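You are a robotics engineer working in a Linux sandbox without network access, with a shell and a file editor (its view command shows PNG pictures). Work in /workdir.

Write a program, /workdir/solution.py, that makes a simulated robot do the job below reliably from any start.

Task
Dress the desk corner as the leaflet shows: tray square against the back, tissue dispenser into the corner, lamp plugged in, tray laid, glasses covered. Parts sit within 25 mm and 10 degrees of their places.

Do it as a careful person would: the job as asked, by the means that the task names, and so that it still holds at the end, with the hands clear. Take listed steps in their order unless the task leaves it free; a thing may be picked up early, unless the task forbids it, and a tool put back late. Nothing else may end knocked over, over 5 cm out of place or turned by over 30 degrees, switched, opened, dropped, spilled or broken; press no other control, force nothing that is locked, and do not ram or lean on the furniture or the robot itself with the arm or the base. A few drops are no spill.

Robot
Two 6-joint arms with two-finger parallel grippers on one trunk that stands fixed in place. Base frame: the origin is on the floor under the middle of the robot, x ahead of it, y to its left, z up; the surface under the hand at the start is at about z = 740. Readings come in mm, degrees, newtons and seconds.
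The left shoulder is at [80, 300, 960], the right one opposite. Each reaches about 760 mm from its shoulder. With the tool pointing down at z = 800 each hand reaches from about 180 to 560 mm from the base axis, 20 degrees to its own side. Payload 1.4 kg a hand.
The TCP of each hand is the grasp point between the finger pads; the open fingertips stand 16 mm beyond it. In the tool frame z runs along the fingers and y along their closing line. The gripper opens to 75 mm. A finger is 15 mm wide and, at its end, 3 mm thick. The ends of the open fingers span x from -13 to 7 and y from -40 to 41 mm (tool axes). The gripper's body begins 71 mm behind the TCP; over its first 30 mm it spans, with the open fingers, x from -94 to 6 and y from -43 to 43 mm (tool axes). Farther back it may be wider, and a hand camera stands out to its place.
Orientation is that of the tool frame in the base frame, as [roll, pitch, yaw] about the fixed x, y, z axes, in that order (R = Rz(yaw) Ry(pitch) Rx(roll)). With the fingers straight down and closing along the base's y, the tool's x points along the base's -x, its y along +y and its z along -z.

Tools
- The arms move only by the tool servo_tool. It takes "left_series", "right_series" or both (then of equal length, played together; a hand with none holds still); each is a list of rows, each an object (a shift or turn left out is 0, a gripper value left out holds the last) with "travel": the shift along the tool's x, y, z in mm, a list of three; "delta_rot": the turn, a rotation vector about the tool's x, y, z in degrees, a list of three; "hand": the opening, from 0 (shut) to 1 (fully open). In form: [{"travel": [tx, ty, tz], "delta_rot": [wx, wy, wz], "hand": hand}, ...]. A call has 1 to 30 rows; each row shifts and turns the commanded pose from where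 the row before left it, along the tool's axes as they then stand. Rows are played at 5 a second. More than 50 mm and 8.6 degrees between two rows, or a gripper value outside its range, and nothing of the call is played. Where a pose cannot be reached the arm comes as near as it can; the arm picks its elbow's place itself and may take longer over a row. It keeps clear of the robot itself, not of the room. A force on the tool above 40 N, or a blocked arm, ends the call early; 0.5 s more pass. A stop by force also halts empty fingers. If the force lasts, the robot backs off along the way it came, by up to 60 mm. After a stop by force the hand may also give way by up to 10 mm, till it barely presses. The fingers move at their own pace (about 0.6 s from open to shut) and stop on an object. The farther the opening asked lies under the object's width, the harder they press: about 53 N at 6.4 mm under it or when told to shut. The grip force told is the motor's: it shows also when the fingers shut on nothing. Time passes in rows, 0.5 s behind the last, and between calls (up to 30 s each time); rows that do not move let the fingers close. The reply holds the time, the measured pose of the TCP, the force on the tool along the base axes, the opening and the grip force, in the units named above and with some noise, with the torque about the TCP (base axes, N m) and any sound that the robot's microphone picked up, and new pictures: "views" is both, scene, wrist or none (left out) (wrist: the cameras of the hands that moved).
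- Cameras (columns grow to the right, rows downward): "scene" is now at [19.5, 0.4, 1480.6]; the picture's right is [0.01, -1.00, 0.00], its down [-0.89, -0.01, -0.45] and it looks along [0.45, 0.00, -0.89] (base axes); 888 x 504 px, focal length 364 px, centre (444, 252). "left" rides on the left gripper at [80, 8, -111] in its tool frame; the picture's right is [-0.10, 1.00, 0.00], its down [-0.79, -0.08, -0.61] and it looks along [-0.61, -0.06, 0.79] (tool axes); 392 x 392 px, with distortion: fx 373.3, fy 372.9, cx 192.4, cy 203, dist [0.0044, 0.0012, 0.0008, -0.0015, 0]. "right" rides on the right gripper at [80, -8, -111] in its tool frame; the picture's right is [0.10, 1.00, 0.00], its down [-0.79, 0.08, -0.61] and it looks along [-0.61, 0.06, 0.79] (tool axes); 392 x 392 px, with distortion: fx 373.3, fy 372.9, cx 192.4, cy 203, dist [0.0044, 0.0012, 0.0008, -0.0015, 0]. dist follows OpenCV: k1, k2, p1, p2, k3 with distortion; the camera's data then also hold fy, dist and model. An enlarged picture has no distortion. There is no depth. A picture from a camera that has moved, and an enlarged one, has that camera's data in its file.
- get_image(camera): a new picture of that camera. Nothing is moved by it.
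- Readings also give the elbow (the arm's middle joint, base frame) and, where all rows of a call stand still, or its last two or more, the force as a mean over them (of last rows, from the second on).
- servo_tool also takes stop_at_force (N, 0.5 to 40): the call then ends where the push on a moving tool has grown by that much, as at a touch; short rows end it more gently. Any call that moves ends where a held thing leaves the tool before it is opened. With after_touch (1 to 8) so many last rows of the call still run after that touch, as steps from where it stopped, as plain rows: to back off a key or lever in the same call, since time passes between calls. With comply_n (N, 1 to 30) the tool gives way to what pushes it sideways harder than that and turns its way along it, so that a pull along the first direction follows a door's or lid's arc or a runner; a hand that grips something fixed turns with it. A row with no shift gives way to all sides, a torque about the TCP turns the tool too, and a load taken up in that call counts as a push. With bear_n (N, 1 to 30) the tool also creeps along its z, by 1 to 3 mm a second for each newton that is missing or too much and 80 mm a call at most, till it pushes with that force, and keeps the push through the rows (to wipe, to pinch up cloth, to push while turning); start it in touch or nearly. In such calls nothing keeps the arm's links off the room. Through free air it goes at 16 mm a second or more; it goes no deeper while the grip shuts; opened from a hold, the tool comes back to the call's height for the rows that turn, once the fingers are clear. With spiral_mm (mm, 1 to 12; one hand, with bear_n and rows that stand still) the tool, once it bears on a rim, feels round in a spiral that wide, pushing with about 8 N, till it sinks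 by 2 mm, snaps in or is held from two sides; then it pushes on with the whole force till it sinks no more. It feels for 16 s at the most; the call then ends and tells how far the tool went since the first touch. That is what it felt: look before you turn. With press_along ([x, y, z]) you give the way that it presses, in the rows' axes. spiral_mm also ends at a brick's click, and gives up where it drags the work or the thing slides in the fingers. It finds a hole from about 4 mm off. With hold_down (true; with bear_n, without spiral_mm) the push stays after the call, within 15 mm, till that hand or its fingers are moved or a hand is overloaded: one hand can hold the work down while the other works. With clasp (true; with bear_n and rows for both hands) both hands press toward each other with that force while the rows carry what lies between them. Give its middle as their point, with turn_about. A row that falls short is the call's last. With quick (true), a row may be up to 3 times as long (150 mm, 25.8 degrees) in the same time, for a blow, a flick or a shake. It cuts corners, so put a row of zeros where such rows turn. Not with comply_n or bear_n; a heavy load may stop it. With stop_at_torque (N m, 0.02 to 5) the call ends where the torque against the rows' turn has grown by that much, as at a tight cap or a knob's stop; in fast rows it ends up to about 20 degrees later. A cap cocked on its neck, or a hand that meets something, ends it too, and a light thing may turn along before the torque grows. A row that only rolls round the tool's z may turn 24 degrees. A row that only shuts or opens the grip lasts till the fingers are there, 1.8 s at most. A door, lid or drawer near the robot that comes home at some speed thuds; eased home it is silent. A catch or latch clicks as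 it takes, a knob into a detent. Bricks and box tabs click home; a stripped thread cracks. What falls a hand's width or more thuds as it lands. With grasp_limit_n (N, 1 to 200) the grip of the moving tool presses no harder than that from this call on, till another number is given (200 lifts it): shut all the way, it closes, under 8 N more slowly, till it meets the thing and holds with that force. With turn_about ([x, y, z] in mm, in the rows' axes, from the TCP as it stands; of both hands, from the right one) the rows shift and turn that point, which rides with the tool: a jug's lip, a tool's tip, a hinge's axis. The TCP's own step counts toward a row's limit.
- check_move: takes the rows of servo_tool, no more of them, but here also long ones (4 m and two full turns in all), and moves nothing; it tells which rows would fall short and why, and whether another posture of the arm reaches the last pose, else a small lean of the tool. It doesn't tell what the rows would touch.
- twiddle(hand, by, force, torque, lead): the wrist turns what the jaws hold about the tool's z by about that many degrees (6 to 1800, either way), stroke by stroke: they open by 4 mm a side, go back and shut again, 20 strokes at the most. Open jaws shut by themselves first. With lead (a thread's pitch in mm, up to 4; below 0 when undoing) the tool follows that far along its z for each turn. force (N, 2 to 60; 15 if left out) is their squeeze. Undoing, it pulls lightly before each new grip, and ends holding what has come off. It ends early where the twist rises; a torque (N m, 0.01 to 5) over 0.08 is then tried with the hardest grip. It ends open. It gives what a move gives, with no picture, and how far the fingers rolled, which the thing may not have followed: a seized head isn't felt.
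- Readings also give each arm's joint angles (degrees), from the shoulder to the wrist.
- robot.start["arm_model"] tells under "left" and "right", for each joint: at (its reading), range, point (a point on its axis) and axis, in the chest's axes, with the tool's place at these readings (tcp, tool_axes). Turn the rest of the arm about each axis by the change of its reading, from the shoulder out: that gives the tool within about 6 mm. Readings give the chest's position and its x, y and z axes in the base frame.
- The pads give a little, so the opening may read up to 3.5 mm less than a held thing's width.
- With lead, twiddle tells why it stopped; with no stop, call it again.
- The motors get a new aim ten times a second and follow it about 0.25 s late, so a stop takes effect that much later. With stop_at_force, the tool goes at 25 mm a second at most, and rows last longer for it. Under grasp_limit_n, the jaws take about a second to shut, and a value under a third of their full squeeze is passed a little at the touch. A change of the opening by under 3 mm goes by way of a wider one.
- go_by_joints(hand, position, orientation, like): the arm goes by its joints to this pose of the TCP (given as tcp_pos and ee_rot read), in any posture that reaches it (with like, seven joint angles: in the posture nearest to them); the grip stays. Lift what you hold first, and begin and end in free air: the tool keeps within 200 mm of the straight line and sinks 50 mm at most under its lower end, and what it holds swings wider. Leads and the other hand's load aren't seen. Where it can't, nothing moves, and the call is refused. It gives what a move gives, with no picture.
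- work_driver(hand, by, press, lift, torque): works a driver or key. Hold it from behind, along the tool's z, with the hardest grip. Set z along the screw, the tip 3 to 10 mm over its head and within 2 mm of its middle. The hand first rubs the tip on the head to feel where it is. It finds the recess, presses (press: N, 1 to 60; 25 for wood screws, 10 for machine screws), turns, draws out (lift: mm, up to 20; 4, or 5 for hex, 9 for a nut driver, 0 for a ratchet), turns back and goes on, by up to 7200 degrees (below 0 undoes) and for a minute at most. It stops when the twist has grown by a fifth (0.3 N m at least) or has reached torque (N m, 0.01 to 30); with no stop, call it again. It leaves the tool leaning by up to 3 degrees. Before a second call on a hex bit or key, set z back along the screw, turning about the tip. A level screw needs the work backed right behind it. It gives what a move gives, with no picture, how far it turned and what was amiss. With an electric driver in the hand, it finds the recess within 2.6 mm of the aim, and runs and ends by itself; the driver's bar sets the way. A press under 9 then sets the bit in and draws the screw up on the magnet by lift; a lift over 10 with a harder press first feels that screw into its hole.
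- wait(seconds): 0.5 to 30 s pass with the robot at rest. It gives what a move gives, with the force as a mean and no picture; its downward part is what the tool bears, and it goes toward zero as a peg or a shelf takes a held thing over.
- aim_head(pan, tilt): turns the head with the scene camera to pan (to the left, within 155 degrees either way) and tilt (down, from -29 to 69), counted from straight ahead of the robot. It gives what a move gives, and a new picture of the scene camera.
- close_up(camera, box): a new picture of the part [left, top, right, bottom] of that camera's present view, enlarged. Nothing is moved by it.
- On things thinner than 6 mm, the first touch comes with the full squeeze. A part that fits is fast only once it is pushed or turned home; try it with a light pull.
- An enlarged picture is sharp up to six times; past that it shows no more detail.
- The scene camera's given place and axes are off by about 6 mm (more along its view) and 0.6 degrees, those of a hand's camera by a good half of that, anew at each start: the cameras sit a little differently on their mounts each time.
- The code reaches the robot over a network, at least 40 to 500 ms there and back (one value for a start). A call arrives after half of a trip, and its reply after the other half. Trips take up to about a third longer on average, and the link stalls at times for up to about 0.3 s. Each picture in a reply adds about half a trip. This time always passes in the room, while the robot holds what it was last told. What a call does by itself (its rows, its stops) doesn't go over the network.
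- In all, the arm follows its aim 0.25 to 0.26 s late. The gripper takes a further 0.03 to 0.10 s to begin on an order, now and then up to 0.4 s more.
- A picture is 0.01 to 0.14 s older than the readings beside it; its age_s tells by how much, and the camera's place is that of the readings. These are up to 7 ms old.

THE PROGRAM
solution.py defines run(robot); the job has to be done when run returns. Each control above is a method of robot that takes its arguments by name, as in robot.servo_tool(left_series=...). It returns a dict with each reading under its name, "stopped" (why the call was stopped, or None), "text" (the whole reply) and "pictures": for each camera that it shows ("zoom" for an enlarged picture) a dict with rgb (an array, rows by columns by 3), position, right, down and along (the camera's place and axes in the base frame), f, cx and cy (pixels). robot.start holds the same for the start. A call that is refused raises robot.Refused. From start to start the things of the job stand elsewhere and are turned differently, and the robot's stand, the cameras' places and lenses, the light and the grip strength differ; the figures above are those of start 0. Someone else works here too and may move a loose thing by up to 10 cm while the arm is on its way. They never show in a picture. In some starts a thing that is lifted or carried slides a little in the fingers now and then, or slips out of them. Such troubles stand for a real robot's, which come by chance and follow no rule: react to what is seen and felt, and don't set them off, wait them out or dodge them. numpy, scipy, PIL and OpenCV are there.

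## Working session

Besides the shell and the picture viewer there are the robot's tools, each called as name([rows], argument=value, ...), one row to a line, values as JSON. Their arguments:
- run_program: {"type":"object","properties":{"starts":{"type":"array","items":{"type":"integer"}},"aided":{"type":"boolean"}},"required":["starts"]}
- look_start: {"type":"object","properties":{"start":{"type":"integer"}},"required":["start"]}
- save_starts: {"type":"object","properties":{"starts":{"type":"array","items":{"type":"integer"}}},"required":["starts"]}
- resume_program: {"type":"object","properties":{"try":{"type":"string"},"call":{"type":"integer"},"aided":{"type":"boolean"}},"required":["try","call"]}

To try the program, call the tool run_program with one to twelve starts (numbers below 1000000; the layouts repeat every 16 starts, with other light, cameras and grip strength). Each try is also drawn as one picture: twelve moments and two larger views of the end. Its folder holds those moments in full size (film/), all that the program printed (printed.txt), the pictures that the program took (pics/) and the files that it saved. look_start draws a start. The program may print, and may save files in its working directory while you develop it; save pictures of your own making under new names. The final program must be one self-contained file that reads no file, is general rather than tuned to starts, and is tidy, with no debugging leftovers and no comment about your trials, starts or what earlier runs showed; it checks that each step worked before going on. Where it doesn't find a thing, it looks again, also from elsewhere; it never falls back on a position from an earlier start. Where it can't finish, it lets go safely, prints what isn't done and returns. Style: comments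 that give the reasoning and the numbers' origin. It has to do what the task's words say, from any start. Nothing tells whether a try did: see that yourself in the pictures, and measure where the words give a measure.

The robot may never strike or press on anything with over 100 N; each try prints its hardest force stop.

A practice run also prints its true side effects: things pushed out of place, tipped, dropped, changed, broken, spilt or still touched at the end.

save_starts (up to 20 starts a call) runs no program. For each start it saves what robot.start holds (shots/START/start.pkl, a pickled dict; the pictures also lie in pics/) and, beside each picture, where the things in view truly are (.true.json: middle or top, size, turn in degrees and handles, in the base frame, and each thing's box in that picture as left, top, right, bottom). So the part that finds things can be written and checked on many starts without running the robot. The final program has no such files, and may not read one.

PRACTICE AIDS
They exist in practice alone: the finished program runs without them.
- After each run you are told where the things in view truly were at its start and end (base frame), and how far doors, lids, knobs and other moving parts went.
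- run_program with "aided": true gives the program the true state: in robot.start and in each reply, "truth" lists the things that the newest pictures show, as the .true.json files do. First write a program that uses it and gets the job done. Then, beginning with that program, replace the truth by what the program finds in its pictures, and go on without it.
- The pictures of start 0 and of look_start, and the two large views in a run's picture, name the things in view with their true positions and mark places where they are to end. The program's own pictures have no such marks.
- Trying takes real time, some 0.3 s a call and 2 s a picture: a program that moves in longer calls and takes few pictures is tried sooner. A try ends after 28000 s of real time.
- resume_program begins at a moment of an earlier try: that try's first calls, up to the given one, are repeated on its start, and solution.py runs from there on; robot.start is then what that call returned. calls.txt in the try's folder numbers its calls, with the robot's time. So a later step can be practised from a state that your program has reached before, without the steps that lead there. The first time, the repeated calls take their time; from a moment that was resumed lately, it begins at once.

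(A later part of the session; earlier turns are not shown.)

View /workdir/tmp/b.png

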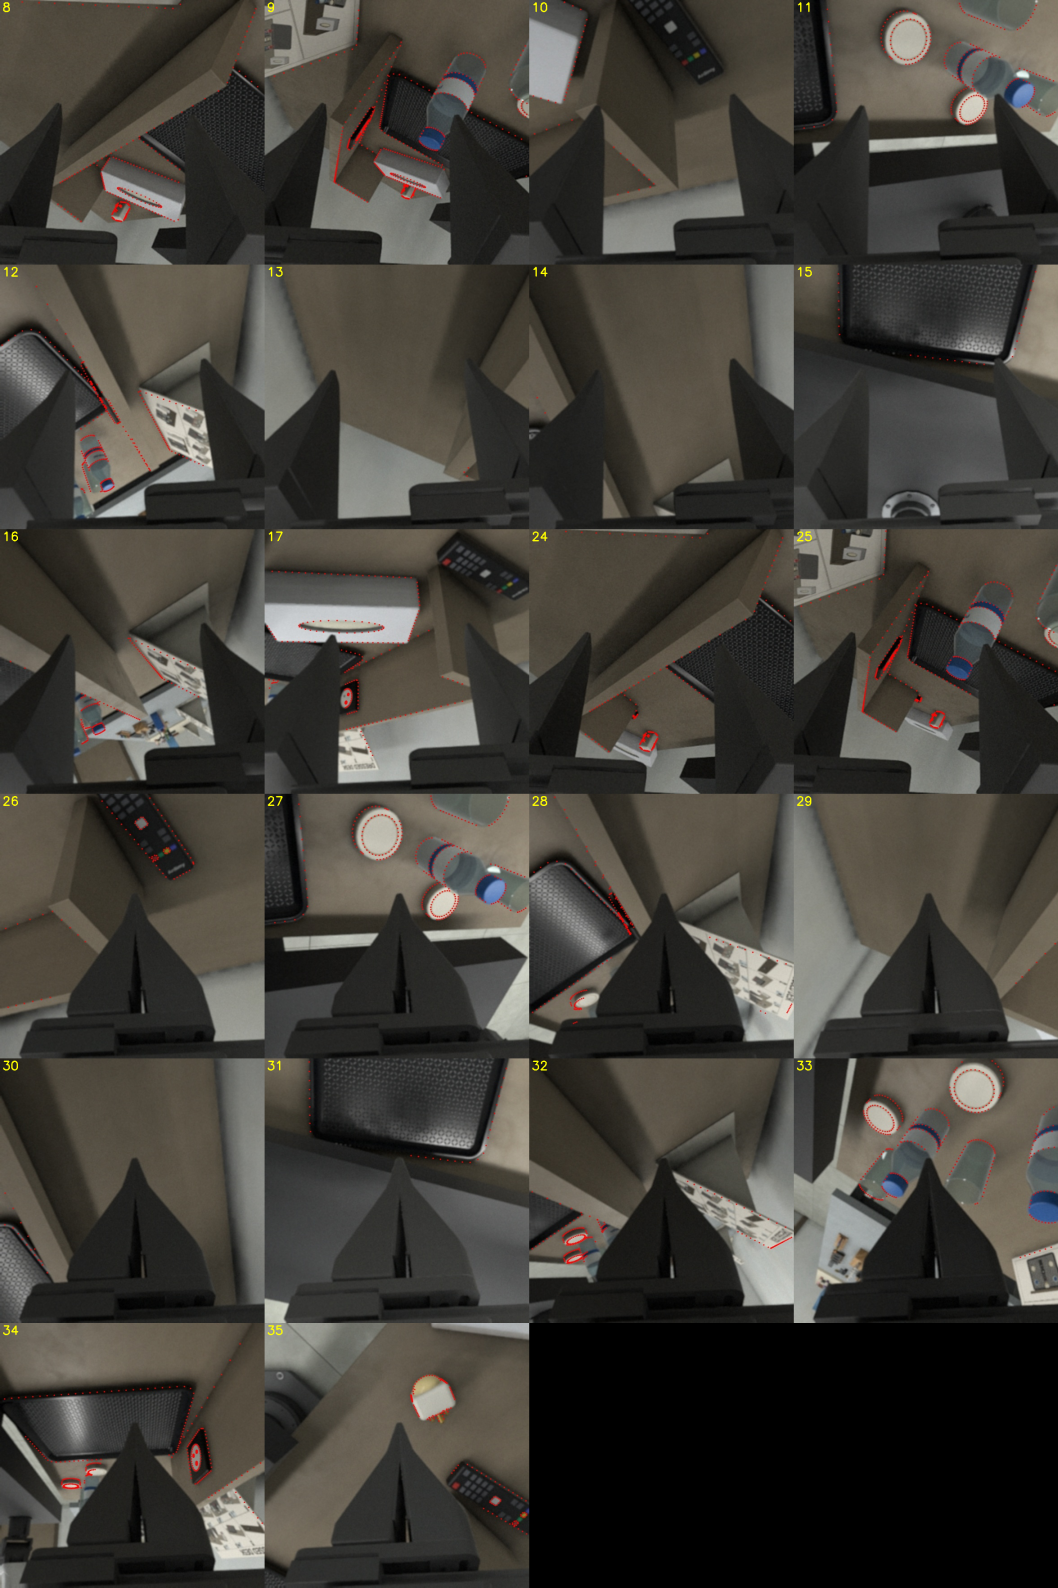

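View /workdir/tmp/a.png

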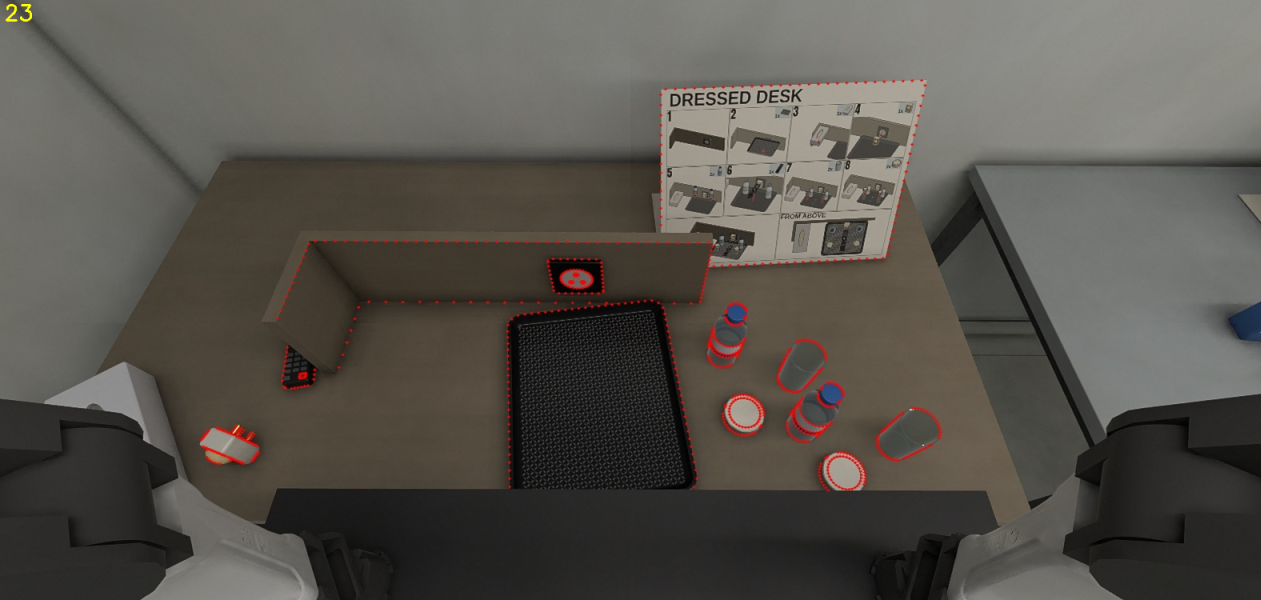

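```bash
cd /workdir; ls; wc -l src/*; cat src/a_geometry.py src/b_vision.py
```

```text
data
pics
runs
shots
solution.py
src
start0
tmp
  184 src/a_geometry.py
  282 src/b_vision.py
  239 src/c_things.py
  118 src/d_kinematics.py
  226 src/e_arm.py
  243 src/f_desk.py
  205 src/g_plan.py
  417 src/h_task.py
 1914 total
"""Dress the desk corner: tray, tissue dispenser, lamp, bottles, remote, tumblers, covers.

The scene camera finds every thing by its colours and fits its outline.  The hand cameras
measure how far each hand truly is from where it is read, and how a thing lies in the fingers.
Grasps and paths are planned against a model of the desk, and each step is checked by a new look.

Lengths are mm, angles radians, poses 4x4 matrices in the base frame.
"""
import math
from collections import Counter

import cv2
import numpy as np
from scipy.spatial import ConvexHull
from scipy.spatial.transform import Rotation

# ---------------------------------------------------------------------------
# Geometry
# ---------------------------------------------------------------------------
DEG = math.pi / 180
UP = np.array([0.0, 0.0, 1.0])
FAR = 40.0  # gaps wider than this count alike


class Trouble(Exception):
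    """A step did not go as planned; the desk has to be looked at anew."""


def turn(axis, angle):
    """Turn about axis 0, 1 or 2; an array of angles gives an array of poses."""
    c, s = np.cos(angle), np.sin(angle)
    i, j = (axis + 1) % 3, (axis + 2) % 3
    T = np.tile(np.eye(4), np.shape(angle) + (1, 1))
    T[..., i, i], T[..., i, j], T[..., j, i], T[..., j, j] = c, -s, s, c
    return T


def shift(x=0.0, y=0.0, z=0.0):
    p = np.stack(np.broadcast_arrays(x, y, z), -1)
    T = np.tile(np.eye(4), p.shape[:-1] + (1, 1))
    T[..., :3, 3] = p
    return T


def standing(x, y, z, yaw):
    return shift(x, y, z) @ turn(2, yaw)


def twist(v):
    """Pose from three shifts and a rotation vector."""
    v = np.array(v, float)
    T = shift(v[..., 0], v[..., 1], v[..., 2])
    T[..., :3, :3] = Rotation.from_rotvec(v[..., 3:].reshape(-1, 3)).as_matrix().reshape(v.shape[:-1] + (3, 3))
    return T


def twist_of(T):
    return np.concatenate([T[..., :3, 3], Rotation.from_matrix(T[..., :3, :3]).as_rotvec()], -1)


def inv(T):
    return np.linalg.inv(T)


def apply(T, points):
    """Points (n, 3) or one point, carried by one pose or by each of many."""
    points = np.asarray(points, float)
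    origin = T[..., None, :3, 3] if points.ndim > 1 else T[..., :3, 3]
    return points @ np.swapaxes(T[..., :3, :3], -1, -2) + origin


def between(A, B, count):
    """Poses along the straight way from A to B."""
    return A @ twist(np.linspace(0, 1, count)[:, None] * twist_of(inv(A) @ B))


def yaw_of(T):
    return np.arctan2(T[..., 1, 0], T[..., 0, 0])


def tilt_of(T):
    return math.acos(np.clip(T[2, 2], -1, 1))


def wrap(angle, period=2 * math.pi):
    return (angle + period / 2) % period - period / 2


def norm(v):
    return np.linalg.norm(v, axis=-1)


def unit(v):
    return v / np.maximum(norm(v), 1e-9)[..., None]


def grid(*axes):
    """All combinations of the values, one a row."""
    return np.stack(np.meshgrid(*axes, indexing="ij"), -1).reshape(-1, len(axes)).astype(float)


def hand_pose(x, y, z, heading, lean, cant=0.0):
    """Fingers down, then leaned so that they point along the heading, and canted to its left."""
    return standing(x, y, z, heading) @ turn(0, cant) @ turn(1, math.pi - lean)


def heading_of(T):
    return math.atan2(-T[0, 1], T[1, 1])


class Hull:
    """A convex body that blocks the sight, as the half spaces  normal . p <= offset."""

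    def __init__(self, normals, offsets):
        self.normals, self.offsets = normals, offsets

    @staticmethod
    def around(points):
        planes = np.unique(ConvexHull(points).equations.round(5), axis=0)
        return Hull(planes[:, :3], -planes[:, 3])

    def at(self, T):
        normals = self.normals @ T[:3, :3].T
        return Hull(normals, self.offsets + normals @ T[:3, 3])

    def hides(self, eye, points, grow=0.0):
        """Whether the sight lines from the eye to the points pass through the body."""
        room = (self.offsets + grow - self.normals @ eye)[:, None]
        rate = self.normals @ (points - eye).T
        t = room / np.where(np.abs(rate) < 1e-9, 1e-9, rate)
        return np.where(rate < 0, t, 0).max(0) < np.where(rate >= 0, t, 1).min(0, initial=1)


class Solid:
    """A prism over a rectangle with rounded corners; a full radius makes it a cylinder."""

    def __init__(self, hx, hy, z0, z1, radius=0.0, T=np.eye(4)):
        self.shape, self.T, self.back = (hx, hy, z0, z1, radius), T, inv(T)
        corners = apply(T, grid((-hx, hx), (-hy, hy), (z0, z1)))
        self.low, self.high = corners.min(0), corners.max(0)
        a = np.arange(12) * 30 * DEG if radius > 5 else np.arange(4) * 90 * DEG
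        c, s = np.cos(a), np.sin(a)
        sides = np.abs(c) * (hx - radius) + np.abs(s) * (hy - radius) + radius
        self.hull = Hull(np.vstack([np.c_[c, s, 0 * a], UP, -UP]), np.r_[sides, z1, -z0]).at(T)

    def at(self, T):
        return Solid(*self.shape, T @ self.T)

    def distance(self, points):
        """Distance of points from the surface; negative inside."""
        def beyond(a, b):
            return np.hypot(np.maximum(a, 0), np.maximum(b, 0)) + np.minimum(np.maximum(a, b), 0)

        hx, hy, z0, z1, radius = self.shape
        x, y, z = np.moveaxis(apply(self.back, points), -1, 0)
        aside = beyond(np.abs(x) - hx + radius, np.abs(y) - hy + radius) - radius
        return beyond(aside, np.maximum(z0 - z, z - z1))

    def skin(self):
        """Points round its sides, close enough that no board or rim fits between them."""
        hx, hy, z0, z1, radius = self.shape
        rim = rounded(hx, hy, radius, 0, ANY, 18)[:, :3]
        return apply(self.T, np.vstack([rim + z * UP for z in np.linspace(z0, z1, int((z1 - z0) / 50) + 2)]))


def box(x0, x1, y0, y1, z0, z1, radius=0.0):
    return Solid((x1 - x0) / 2, (y1 - y0) / 2, z0, z1, radius, shift((x0 + x1) / 2, (y0 + y1) / 2))


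def cylinder(radius, z0, z1):
    return Solid(radius, radius, z0, z1, radius)


def gaps(solids, centres, radii):
    """For each set of balls (centres: set, ball, xyz) the least gap to any of the solids."""
    flat = centres.reshape(-1, 3)
    reach = FAR + np.max(radii)
    best = np.full(len(flat), reach)
    low, high = flat.min(0, initial=np.inf) - reach, flat.max(0, initial=-np.inf) + reach
    for solid in solids:
        if (solid.low < high).all() and (solid.high > low).all():
            near = np.flatnonzero(((flat > solid.low - reach) & (flat < solid.high + reach)).all(1))
            best[near] = np.minimum(best[near], solid.distance(flat[near]))
    return np.minimum((best.reshape(centres.shape[:2]) - radii).min(1), FAR)


# ---------------------------------------------------------------------------
# Pictures
# ---------------------------------------------------------------------------
# Colours are log ratios to the desk's wood, which takes out the light and the colour cast: ranges
# of brightness, warmth (red over blue) and greenness, set about midway between the materials.
BLACK, PALE, YELLOW, BLUE, GLASS, RED, WOOD = range(7)
COLOUR_RANGES = np.array([[(-9, -0.42), (-0.45, -0.12), (-0.2, 0.2)],
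                          [(0.22, 9), (-0.40, -0.02), (-0.1, 0.1)],
                          [(0.0, 9), (0.05, 0.45), (0.02, 0.3)],
                          [(-9, 9), (-9, -0.60), (-0.3, 0.3)],
                          [(-0.35, 0.35), (-0.40, -0.12), (-0.04, 0.12)],
                          [(-9, 9), (0.25, 9), (-9, -0.12)],
                          [(-0.6, 0.3), (-0.10, 0.10), (-0.06, 0.06)]], np.float32)
COLOUR_SOFTNESS = np.array([0.1, 0.04, 0.025], np.float32)

# What is expected across an edge, going from outside to inside: weights on
# (brightness, warmth) whose sum has to rise there.  ANY takes every step; MILKY is glass, which
# is cooler than the wood and brighter than the tray.
ANY, BRIGHT, DARK, COOL, WARM, MILKY = range(6)
STEP_OF = np.array([[0, 0], [1, 0], [-1, 0], [0, -1], [0, 1], [0.5, -1]], np.float32)


class View:
    """A picture as a pinhole camera at pose T (x right, y down, z ahead)."""

    def __init__(self, picture):
        rgb = np.ascontiguousarray(picture["rgb"])
        # The given centre counts from the picture's edge, not from the first pixel's middle.
        self.f, self.centre = picture["f"], np.array([picture["cx"], picture["cy"]]) - 0.5
        if "dist" in picture:
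            K = np.array([[self.f, 0, self.centre[0]], [0, self.f, self.centre[1]], [0, 0, 1]])
            lens = K.copy()
            lens[1, 1] = picture.get("fy", self.f)
            maps = cv2.initUndistortRectifyMap(lens, np.asarray(picture["dist"], float), None, K,
                                               rgb.shape[1::-1], cv2.CV_32FC1)
            rgb = cv2.remap(rgb, *maps, cv2.INTER_LINEAR, borderMode=cv2.BORDER_REPLICATE)
        self.rgb, self.size = rgb, np.array(rgb.shape[1::-1])
        self.T = shift(*picture["position"])
        axes = np.array([picture[k] for k in ("right", "down", "along")]).T
        self.T[:3, :3] = Rotation.from_matrix(axes).as_matrix()
        self.screens = []  # hulls in the camera's own frame, such as the fingers
        # The offset of 25 grey levels keeps the grain of dark parts from counting as colour.
        smooth = cv2.GaussianBlur(rgb.astype(np.float32), (0, 0), 0.8) + 25
        mix = np.array([[1 / 3, 1 / 3, 1 / 3], [1, 0, -1], [-0.5, 1, -0.5]], np.float32)
        self.shade = cv2.GaussianBlur(cv2.transform(np.log(smooth), mix), (0, 0), 0.7)
        grey = cv2.transform(smooth, mix[:1])
        # Edges are sought in the root of the brightness, where the grain is about even.
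        self.relief = np.dstack([2 * np.sqrt(grey / np.median(grey[::4, ::4])), 2 * self.shade[..., 1]])
        self.wood, self.colour_maps = None, {}

    @property
    def eye(self):
        return self.T[:3, 3]

    def local(self, points):
        return (np.asarray(points, float) - self.eye) @ self.T[:3, :3]

    def project(self, points):
        p = self.local(points)
        return self.centre + self.f * p[..., :2] / np.maximum(p[..., 2:], 1.0)

    def sees(self, points, hulls=()):
        """Which points are in the picture and not behind a hull."""
        (u, v), (width, height) = self.project(points).T, self.size
        seen = (u > 2) & (u < width - 3) & (v > 2) & (v < height - 3) & (self.local(points)[:, 2] > 30)
        for hull in list(hulls) + [screen.at(self.T) for screen in self.screens]:
            seen[seen] = ~hull.hides(self.eye, points[seen])
        return seen

    def colour(self, colour):
        """For each pixel, from -1 to 1, whether it has that colour."""
        if colour not in self.colour_maps:
            inside = [np.minimum(shade - low, high - shade) / soft for shade, (low, high), soft in
                      zip(cv2.split(self.shade), COLOUR_RANGES[colour] + self.wood[:, None], COLOUR_SOFTNESS)]
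            self.colour_maps[colour] = np.clip(np.minimum.reduce(inside), -1, 1)
        return self.colour_maps[colour]


def sample(image, pixels, border=cv2.BORDER_REPLICATE):
    flat = np.asarray(pixels, np.float32).reshape(-1, 2)
    rows = np.resize(flat, (len(flat) // 4096 + 1, min(len(flat) + 1, 4096), 2))  # remap limits each side
    values = cv2.remap(image, rows, None, cv2.INTER_LINEAR, borderMode=border)
    return values.reshape((-1,) + image.shape[2:])[:len(flat)].reshape(pixels.shape[:-1] + image.shape[2:])


def spots(points, colour, weight):
    """Colour samples (place, colour, weight); a negative weight stands for 'not this colour'."""
    points = np.atleast_2d(points)[:, :3]
    return np.c_[points, np.full(len(points), colour), np.full(len(points), weight / len(points))]


def colour_scores(view, samples, poses):
    """For each pose, the weighted sum of how well the samples' colours match."""
    rows = (inv(view.T) @ poses)[:, :3].transpose(1, 0, 2).astype(np.float32, order="C")
    score = np.zeros(len(poses))
    for colour in np.unique(samples[:, 3]).astype(int):
        group = samples[samples[:, 3] == colour].astype(np.float32)
        x, y, z = rows @ np.c_[group[:, :3], np.ones(len(group), np.float32)].T
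        scale = view.f / np.maximum(z, 1)
        pixels = np.stack([x * scale + float(view.centre[0]), y * scale + float(view.centre[1])], -1)
        score += sample(view.colour(colour), pixels, cv2.BORDER_CONSTANT) @ group[:, 4]
    return score


# ---------------------------------------------------------------------------
# Outlines, and fitting them to a picture
# ---------------------------------------------------------------------------
def edges(points, along, inward, kind):
    """Edge samples, one row each: place, direction, the way to the inside, expected step."""
    return np.hstack([points, np.broadcast_to(along, points.shape), np.broadcast_to(inward, points.shape),
                      np.full((len(points), 1), kind)])


def placed(T, E):
    R = T[:3, :3].T
    return np.hstack([apply(T, E[:, :3]), E[:, 3:6] @ R, E[:, 6:9] @ R, E[:, 9:]])


def line(a, b, inward, kind, count):
    a, b = np.asarray(a, float), np.asarray(b, float)
    t = (np.arange(count)[:, None] + 0.5) / count
    return edges(a + t * (b - a), unit(b - a), inward, kind)


def ring(r, z, kind, count=32, start=0.0, span=2 * math.pi, ry=None):
    a = start + (np.arange(count) + 0.5) * span / count
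    c, s, zero, ry = np.cos(a), np.sin(a), np.zeros(count), r if ry is None else ry
    return edges(np.c_[r * c, ry * s, zero + z], unit(np.c_[-r * s, ry * c, zero]), -np.c_[c, s, zero], kind)


def rounded(hx, hy, radius, z, kind, spacing):
    """A level rectangle with rounded corners."""
    parts = []
    for k in range(4):
        a, b = (hx, hy) if k % 2 == 0 else (hy, hx)
        side = line((a, radius - b, z), (a, b - radius, z), (-1, 0, 0), kind, math.ceil(2 * (b - radius) / spacing))
        bend = ring(radius, z, kind, int(1.6 * radius / spacing) + 1, 0, math.pi / 2)[:None if radius else 0]
        parts.append(placed(turn(2, k * math.pi / 2), np.vstack([side, placed(shift(a - radius, b - radius), bend)])))
    return np.vstack(parts)


def flanks(r0, z0, r1, z1, eye, kind, count):
    """The two outline edges of an upright cone as the eye sees them."""
    slope = (r1 - r0) / (z1 - z0)
    half = math.acos(np.clip((r0 + slope * (eye[2] - z0)) / max(norm(eye[:2]), 1), -1, 1))
    parts = []
    for a in (math.atan2(eye[1], eye[0]) + half, math.atan2(eye[1], eye[0]) - half):
        c, s = math.cos(a), math.sin(a)
        parts.append(line((r0 * c, r0 * s, z0), (r1 * c, r1 * s, z1), (-c, -s, 0), kind, count))
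    return np.vstack(parts)


def arc(r, z, eye, kind, near=True, count=12, span=140 * DEG):
    """The part of a level circle on the eye's side, or on the far side."""
    return ring(r, z, kind, count, math.atan2(eye[1], eye[0]) - span / 2 + (0 if near else math.pi), span)


def block(low, high, radius, eye, kind, spacing):
    """The outline of a box with rounded edges as the eye sees it."""
    low, high = np.asarray(low, float), np.asarray(high, float)
    parts = [np.zeros((0, 10))]
    for axis, si, sj in grid(range(3), (-1, 1), (-1, 1)).astype(int):
        i, j = (axis + 1) % 3, (axis + 2) % 3
        core, out = np.zeros(3), np.zeros(3)
        core[i] = high[i] - radius if si > 0 else low[i] + radius
        core[j] = high[j] - radius if sj > 0 else low[j] + radius
        di, dj = si * (eye[i] - core[i]) - radius, sj * (eye[j] - core[j]) - radius
        if (di > 0) != (dj > 0):  # one of the two faces is turned to the eye, the other away
            out[i], out[j] = si * abs(dj), sj * abs(di)
            a, b = core + radius * unit(out), core + radius * unit(out)
            a[axis], b[axis] = low[axis] + radius + 1, high[axis] - radius - 1
            parts.append(line(a, b, -unit(out), kind, int((high[axis] - low[axis]) / spacing) + 2))
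    return np.vstack(parts)


def in_picture(view, E):
    """Pixels of edge samples, and their normals there, pointing inward."""
    pixels = view.project(E[:, :3])
    along = unit(view.project(E[:, :3] + E[:, 3:6]) - pixels)
    normal = np.c_[-along[:, 1], along[:, 0]]
    side = ((view.project(E[:, :3] + E[:, 6:9]) - pixels) * normal).sum(1)
    return pixels, normal * np.where(side < 0, -1, 1)[:, None]


def strength(steps, kinds):
    """How strongly steps in (brightness, warmth) speak for edges of these kinds."""
    size = norm(steps)
    return np.where(kinds == ANY, size, np.clip(2 * (steps * STEP_OF[kinds]).sum(-1), 0, size))


def seek_edges(view, pixels, normal, kinds, reach):
    """Offset along each normal of the best step within reach (pixels), and its clarity from 0 to 1."""
    t = np.arange(-math.ceil(reach) - 2, math.ceil(reach) + 3)
    along = np.c_[normal[:, 1], -normal[:, 0]]
    across = pixels[:, None] + t[:, None] * normal[:, None]
    profile = np.mean([sample(view.relief, across + k * along[:, None]) for k in (-3, -1.5, 0, 1.5, 3)], axis=0)
    power = strength(profile[:, 2:] - profile[:, :-2], kinds[:, None])
    before, here, after, t = power[:, :-2], power[:, 1:-1], power[:, 2:], t[2:-2]
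    # Among clear steps the nearest should win rather than the hardest, hence the root.
    merit = np.where((here >= before) & (here > after), np.sqrt(here), 0) * np.exp(-0.7 * (t / reach) ** 2)
    n, k = np.arange(len(pixels)), merit.argmax(1)
    before, here, after = before[n, k], here[n, k], after[n, k]
    offset = t[k] + np.clip(0.5 * (before - after) / np.minimum(before - 2 * here + after, -1e-6), -0.5, 0.5)
    return offset, np.where(merit[n, k] > 0, np.clip((here - 0.02) / 0.06, 0, 1), 0)  # grain alone gives 0.02


class Guess:
    """An uncertain pose: base @ twist(root @ u), where u is expected to be about 1 in size.

    For a body, outline(eye) gives its edges and hulls are what may hide them.  A fit leaves u,
    its covariance, the number of edge samples in sight and the share of them that agreed.
    """

    def __init__(self, base, root, outline=None, hulls=()):
        self.base, self.root = base, np.diag(root) if np.ndim(root) == 1 else root
        self.outline, self.hulls = outline, hulls
        self.u, self.covariance, self.seen, self.share = np.zeros(6), np.eye(6), 0, 0.0

    @property
    def T(self):
        return self.base @ twist(self.root @ self.u)

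    def edges_in(self, view):
        T = self.T
        E = placed(T, self.outline(apply(inv(T), view.eye)))
        return E[view.sees(E[:, :3], self.hulls)]

    def rates(self, points, gradients):
        """How a measure with these gradients at these points changes with u."""
        T = self.T
        along = gradients @ T[:3, :3]
        return np.c_[along, np.cross(apply(inv(T), points), along)] @ self.root


def fit_outlines(view, carrier, mount, bodies, reaches):
    """Adjust the camera's carrier and the bodies till the outlines lie on the picture's edges.

    reaches are the search ranges of the rounds, in pixels.  Returns the samples that agreed.
    """
    guesses = [carrier] + bodies
    for reach in reaches:
        view.T = carrier.T @ mount
        parts = [body.edges_in(view) for body in bodies]
        owner = np.repeat(np.arange(len(bodies)), [len(part) for part in parts])
        E = np.vstack(parts)
        pixels, normal = in_picture(view, E)
        miss, clarity = seek_edges(view, pixels, normal, E[:, 9].astype(int), reach)
        p = view.local(E[:, :3])
        gradients = (np.c_[normal, -(normal * p[:, :2]).sum(1) / p[:, 2]] * view.f / p[:, 2:]) @ view.T[:3, :3].T
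        J = np.hstack([-carrier.rates(E[:, :3], gradients)]
                      + [body.rates(E[:, :3], gradients) * (owner == k)[:, None] for k, body in enumerate(bodies)])
        u = np.concatenate([guess.u for guess in guesses])
        step = np.zeros(len(u))
        for scale in np.maximum(reach * np.array([1, 0.6, 0.4, 0.3]), 0.8):  # ever stricter with stray edges
            weight = clarity / (1 + ((miss - J @ step) / scale) ** 2) ** 2 / max(1.0, reach / 3) ** 2
            covariance = inv(J.T @ (J * weight[:, None]) + np.eye(len(u)))
            step = covariance @ (J.T @ (weight * miss) - u)
        agreed = clarity * (np.abs(miss - J @ step) < 1.5)
        for k, guess in enumerate(guesses):
            own, mine = slice(6 * k, 6 * k + 6), agreed[owner == k - 1] if k else agreed
            guess.u, guess.covariance = u[own] + step[own], covariance[own, own]
            guess.seen, guess.share = len(mine), mine.sum() / max(len(mine), 1)
    view.T = carrier.T @ mount
    return agreed.sum()


def rough_aims(view, E, span, count):
    """The best few turns of the camera, within span about each axis, that bring edges near E."""
    start, found = view.T, []
    offsets = grid(*[np.arange(-view.f * span, view.f * span, 3.0)] * 2)
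    for roll in np.arange(-span, span + 1e-6, 1.5 * DEG):
        view.T = start @ turn(2, roll)
        pixels, normal = in_picture(view, E)
        trial = pixels + offsets[:, None]
        steps = sample(view.relief, trial + 2.5 * normal) - sample(view.relief, trial - 2.5 * normal)
        score = np.minimum(strength(steps, E[:, 9].astype(int)), 0.3).mean(1)
        du, dv = offsets[score.argmax()] / view.f
        found.append((score.max(), view.T @ twist([0, 0, 0, dv, -du, 0])))
    view.T = start
    return [T for _, T in sorted(found, key=lambda item: -item[0])[:count]]
```

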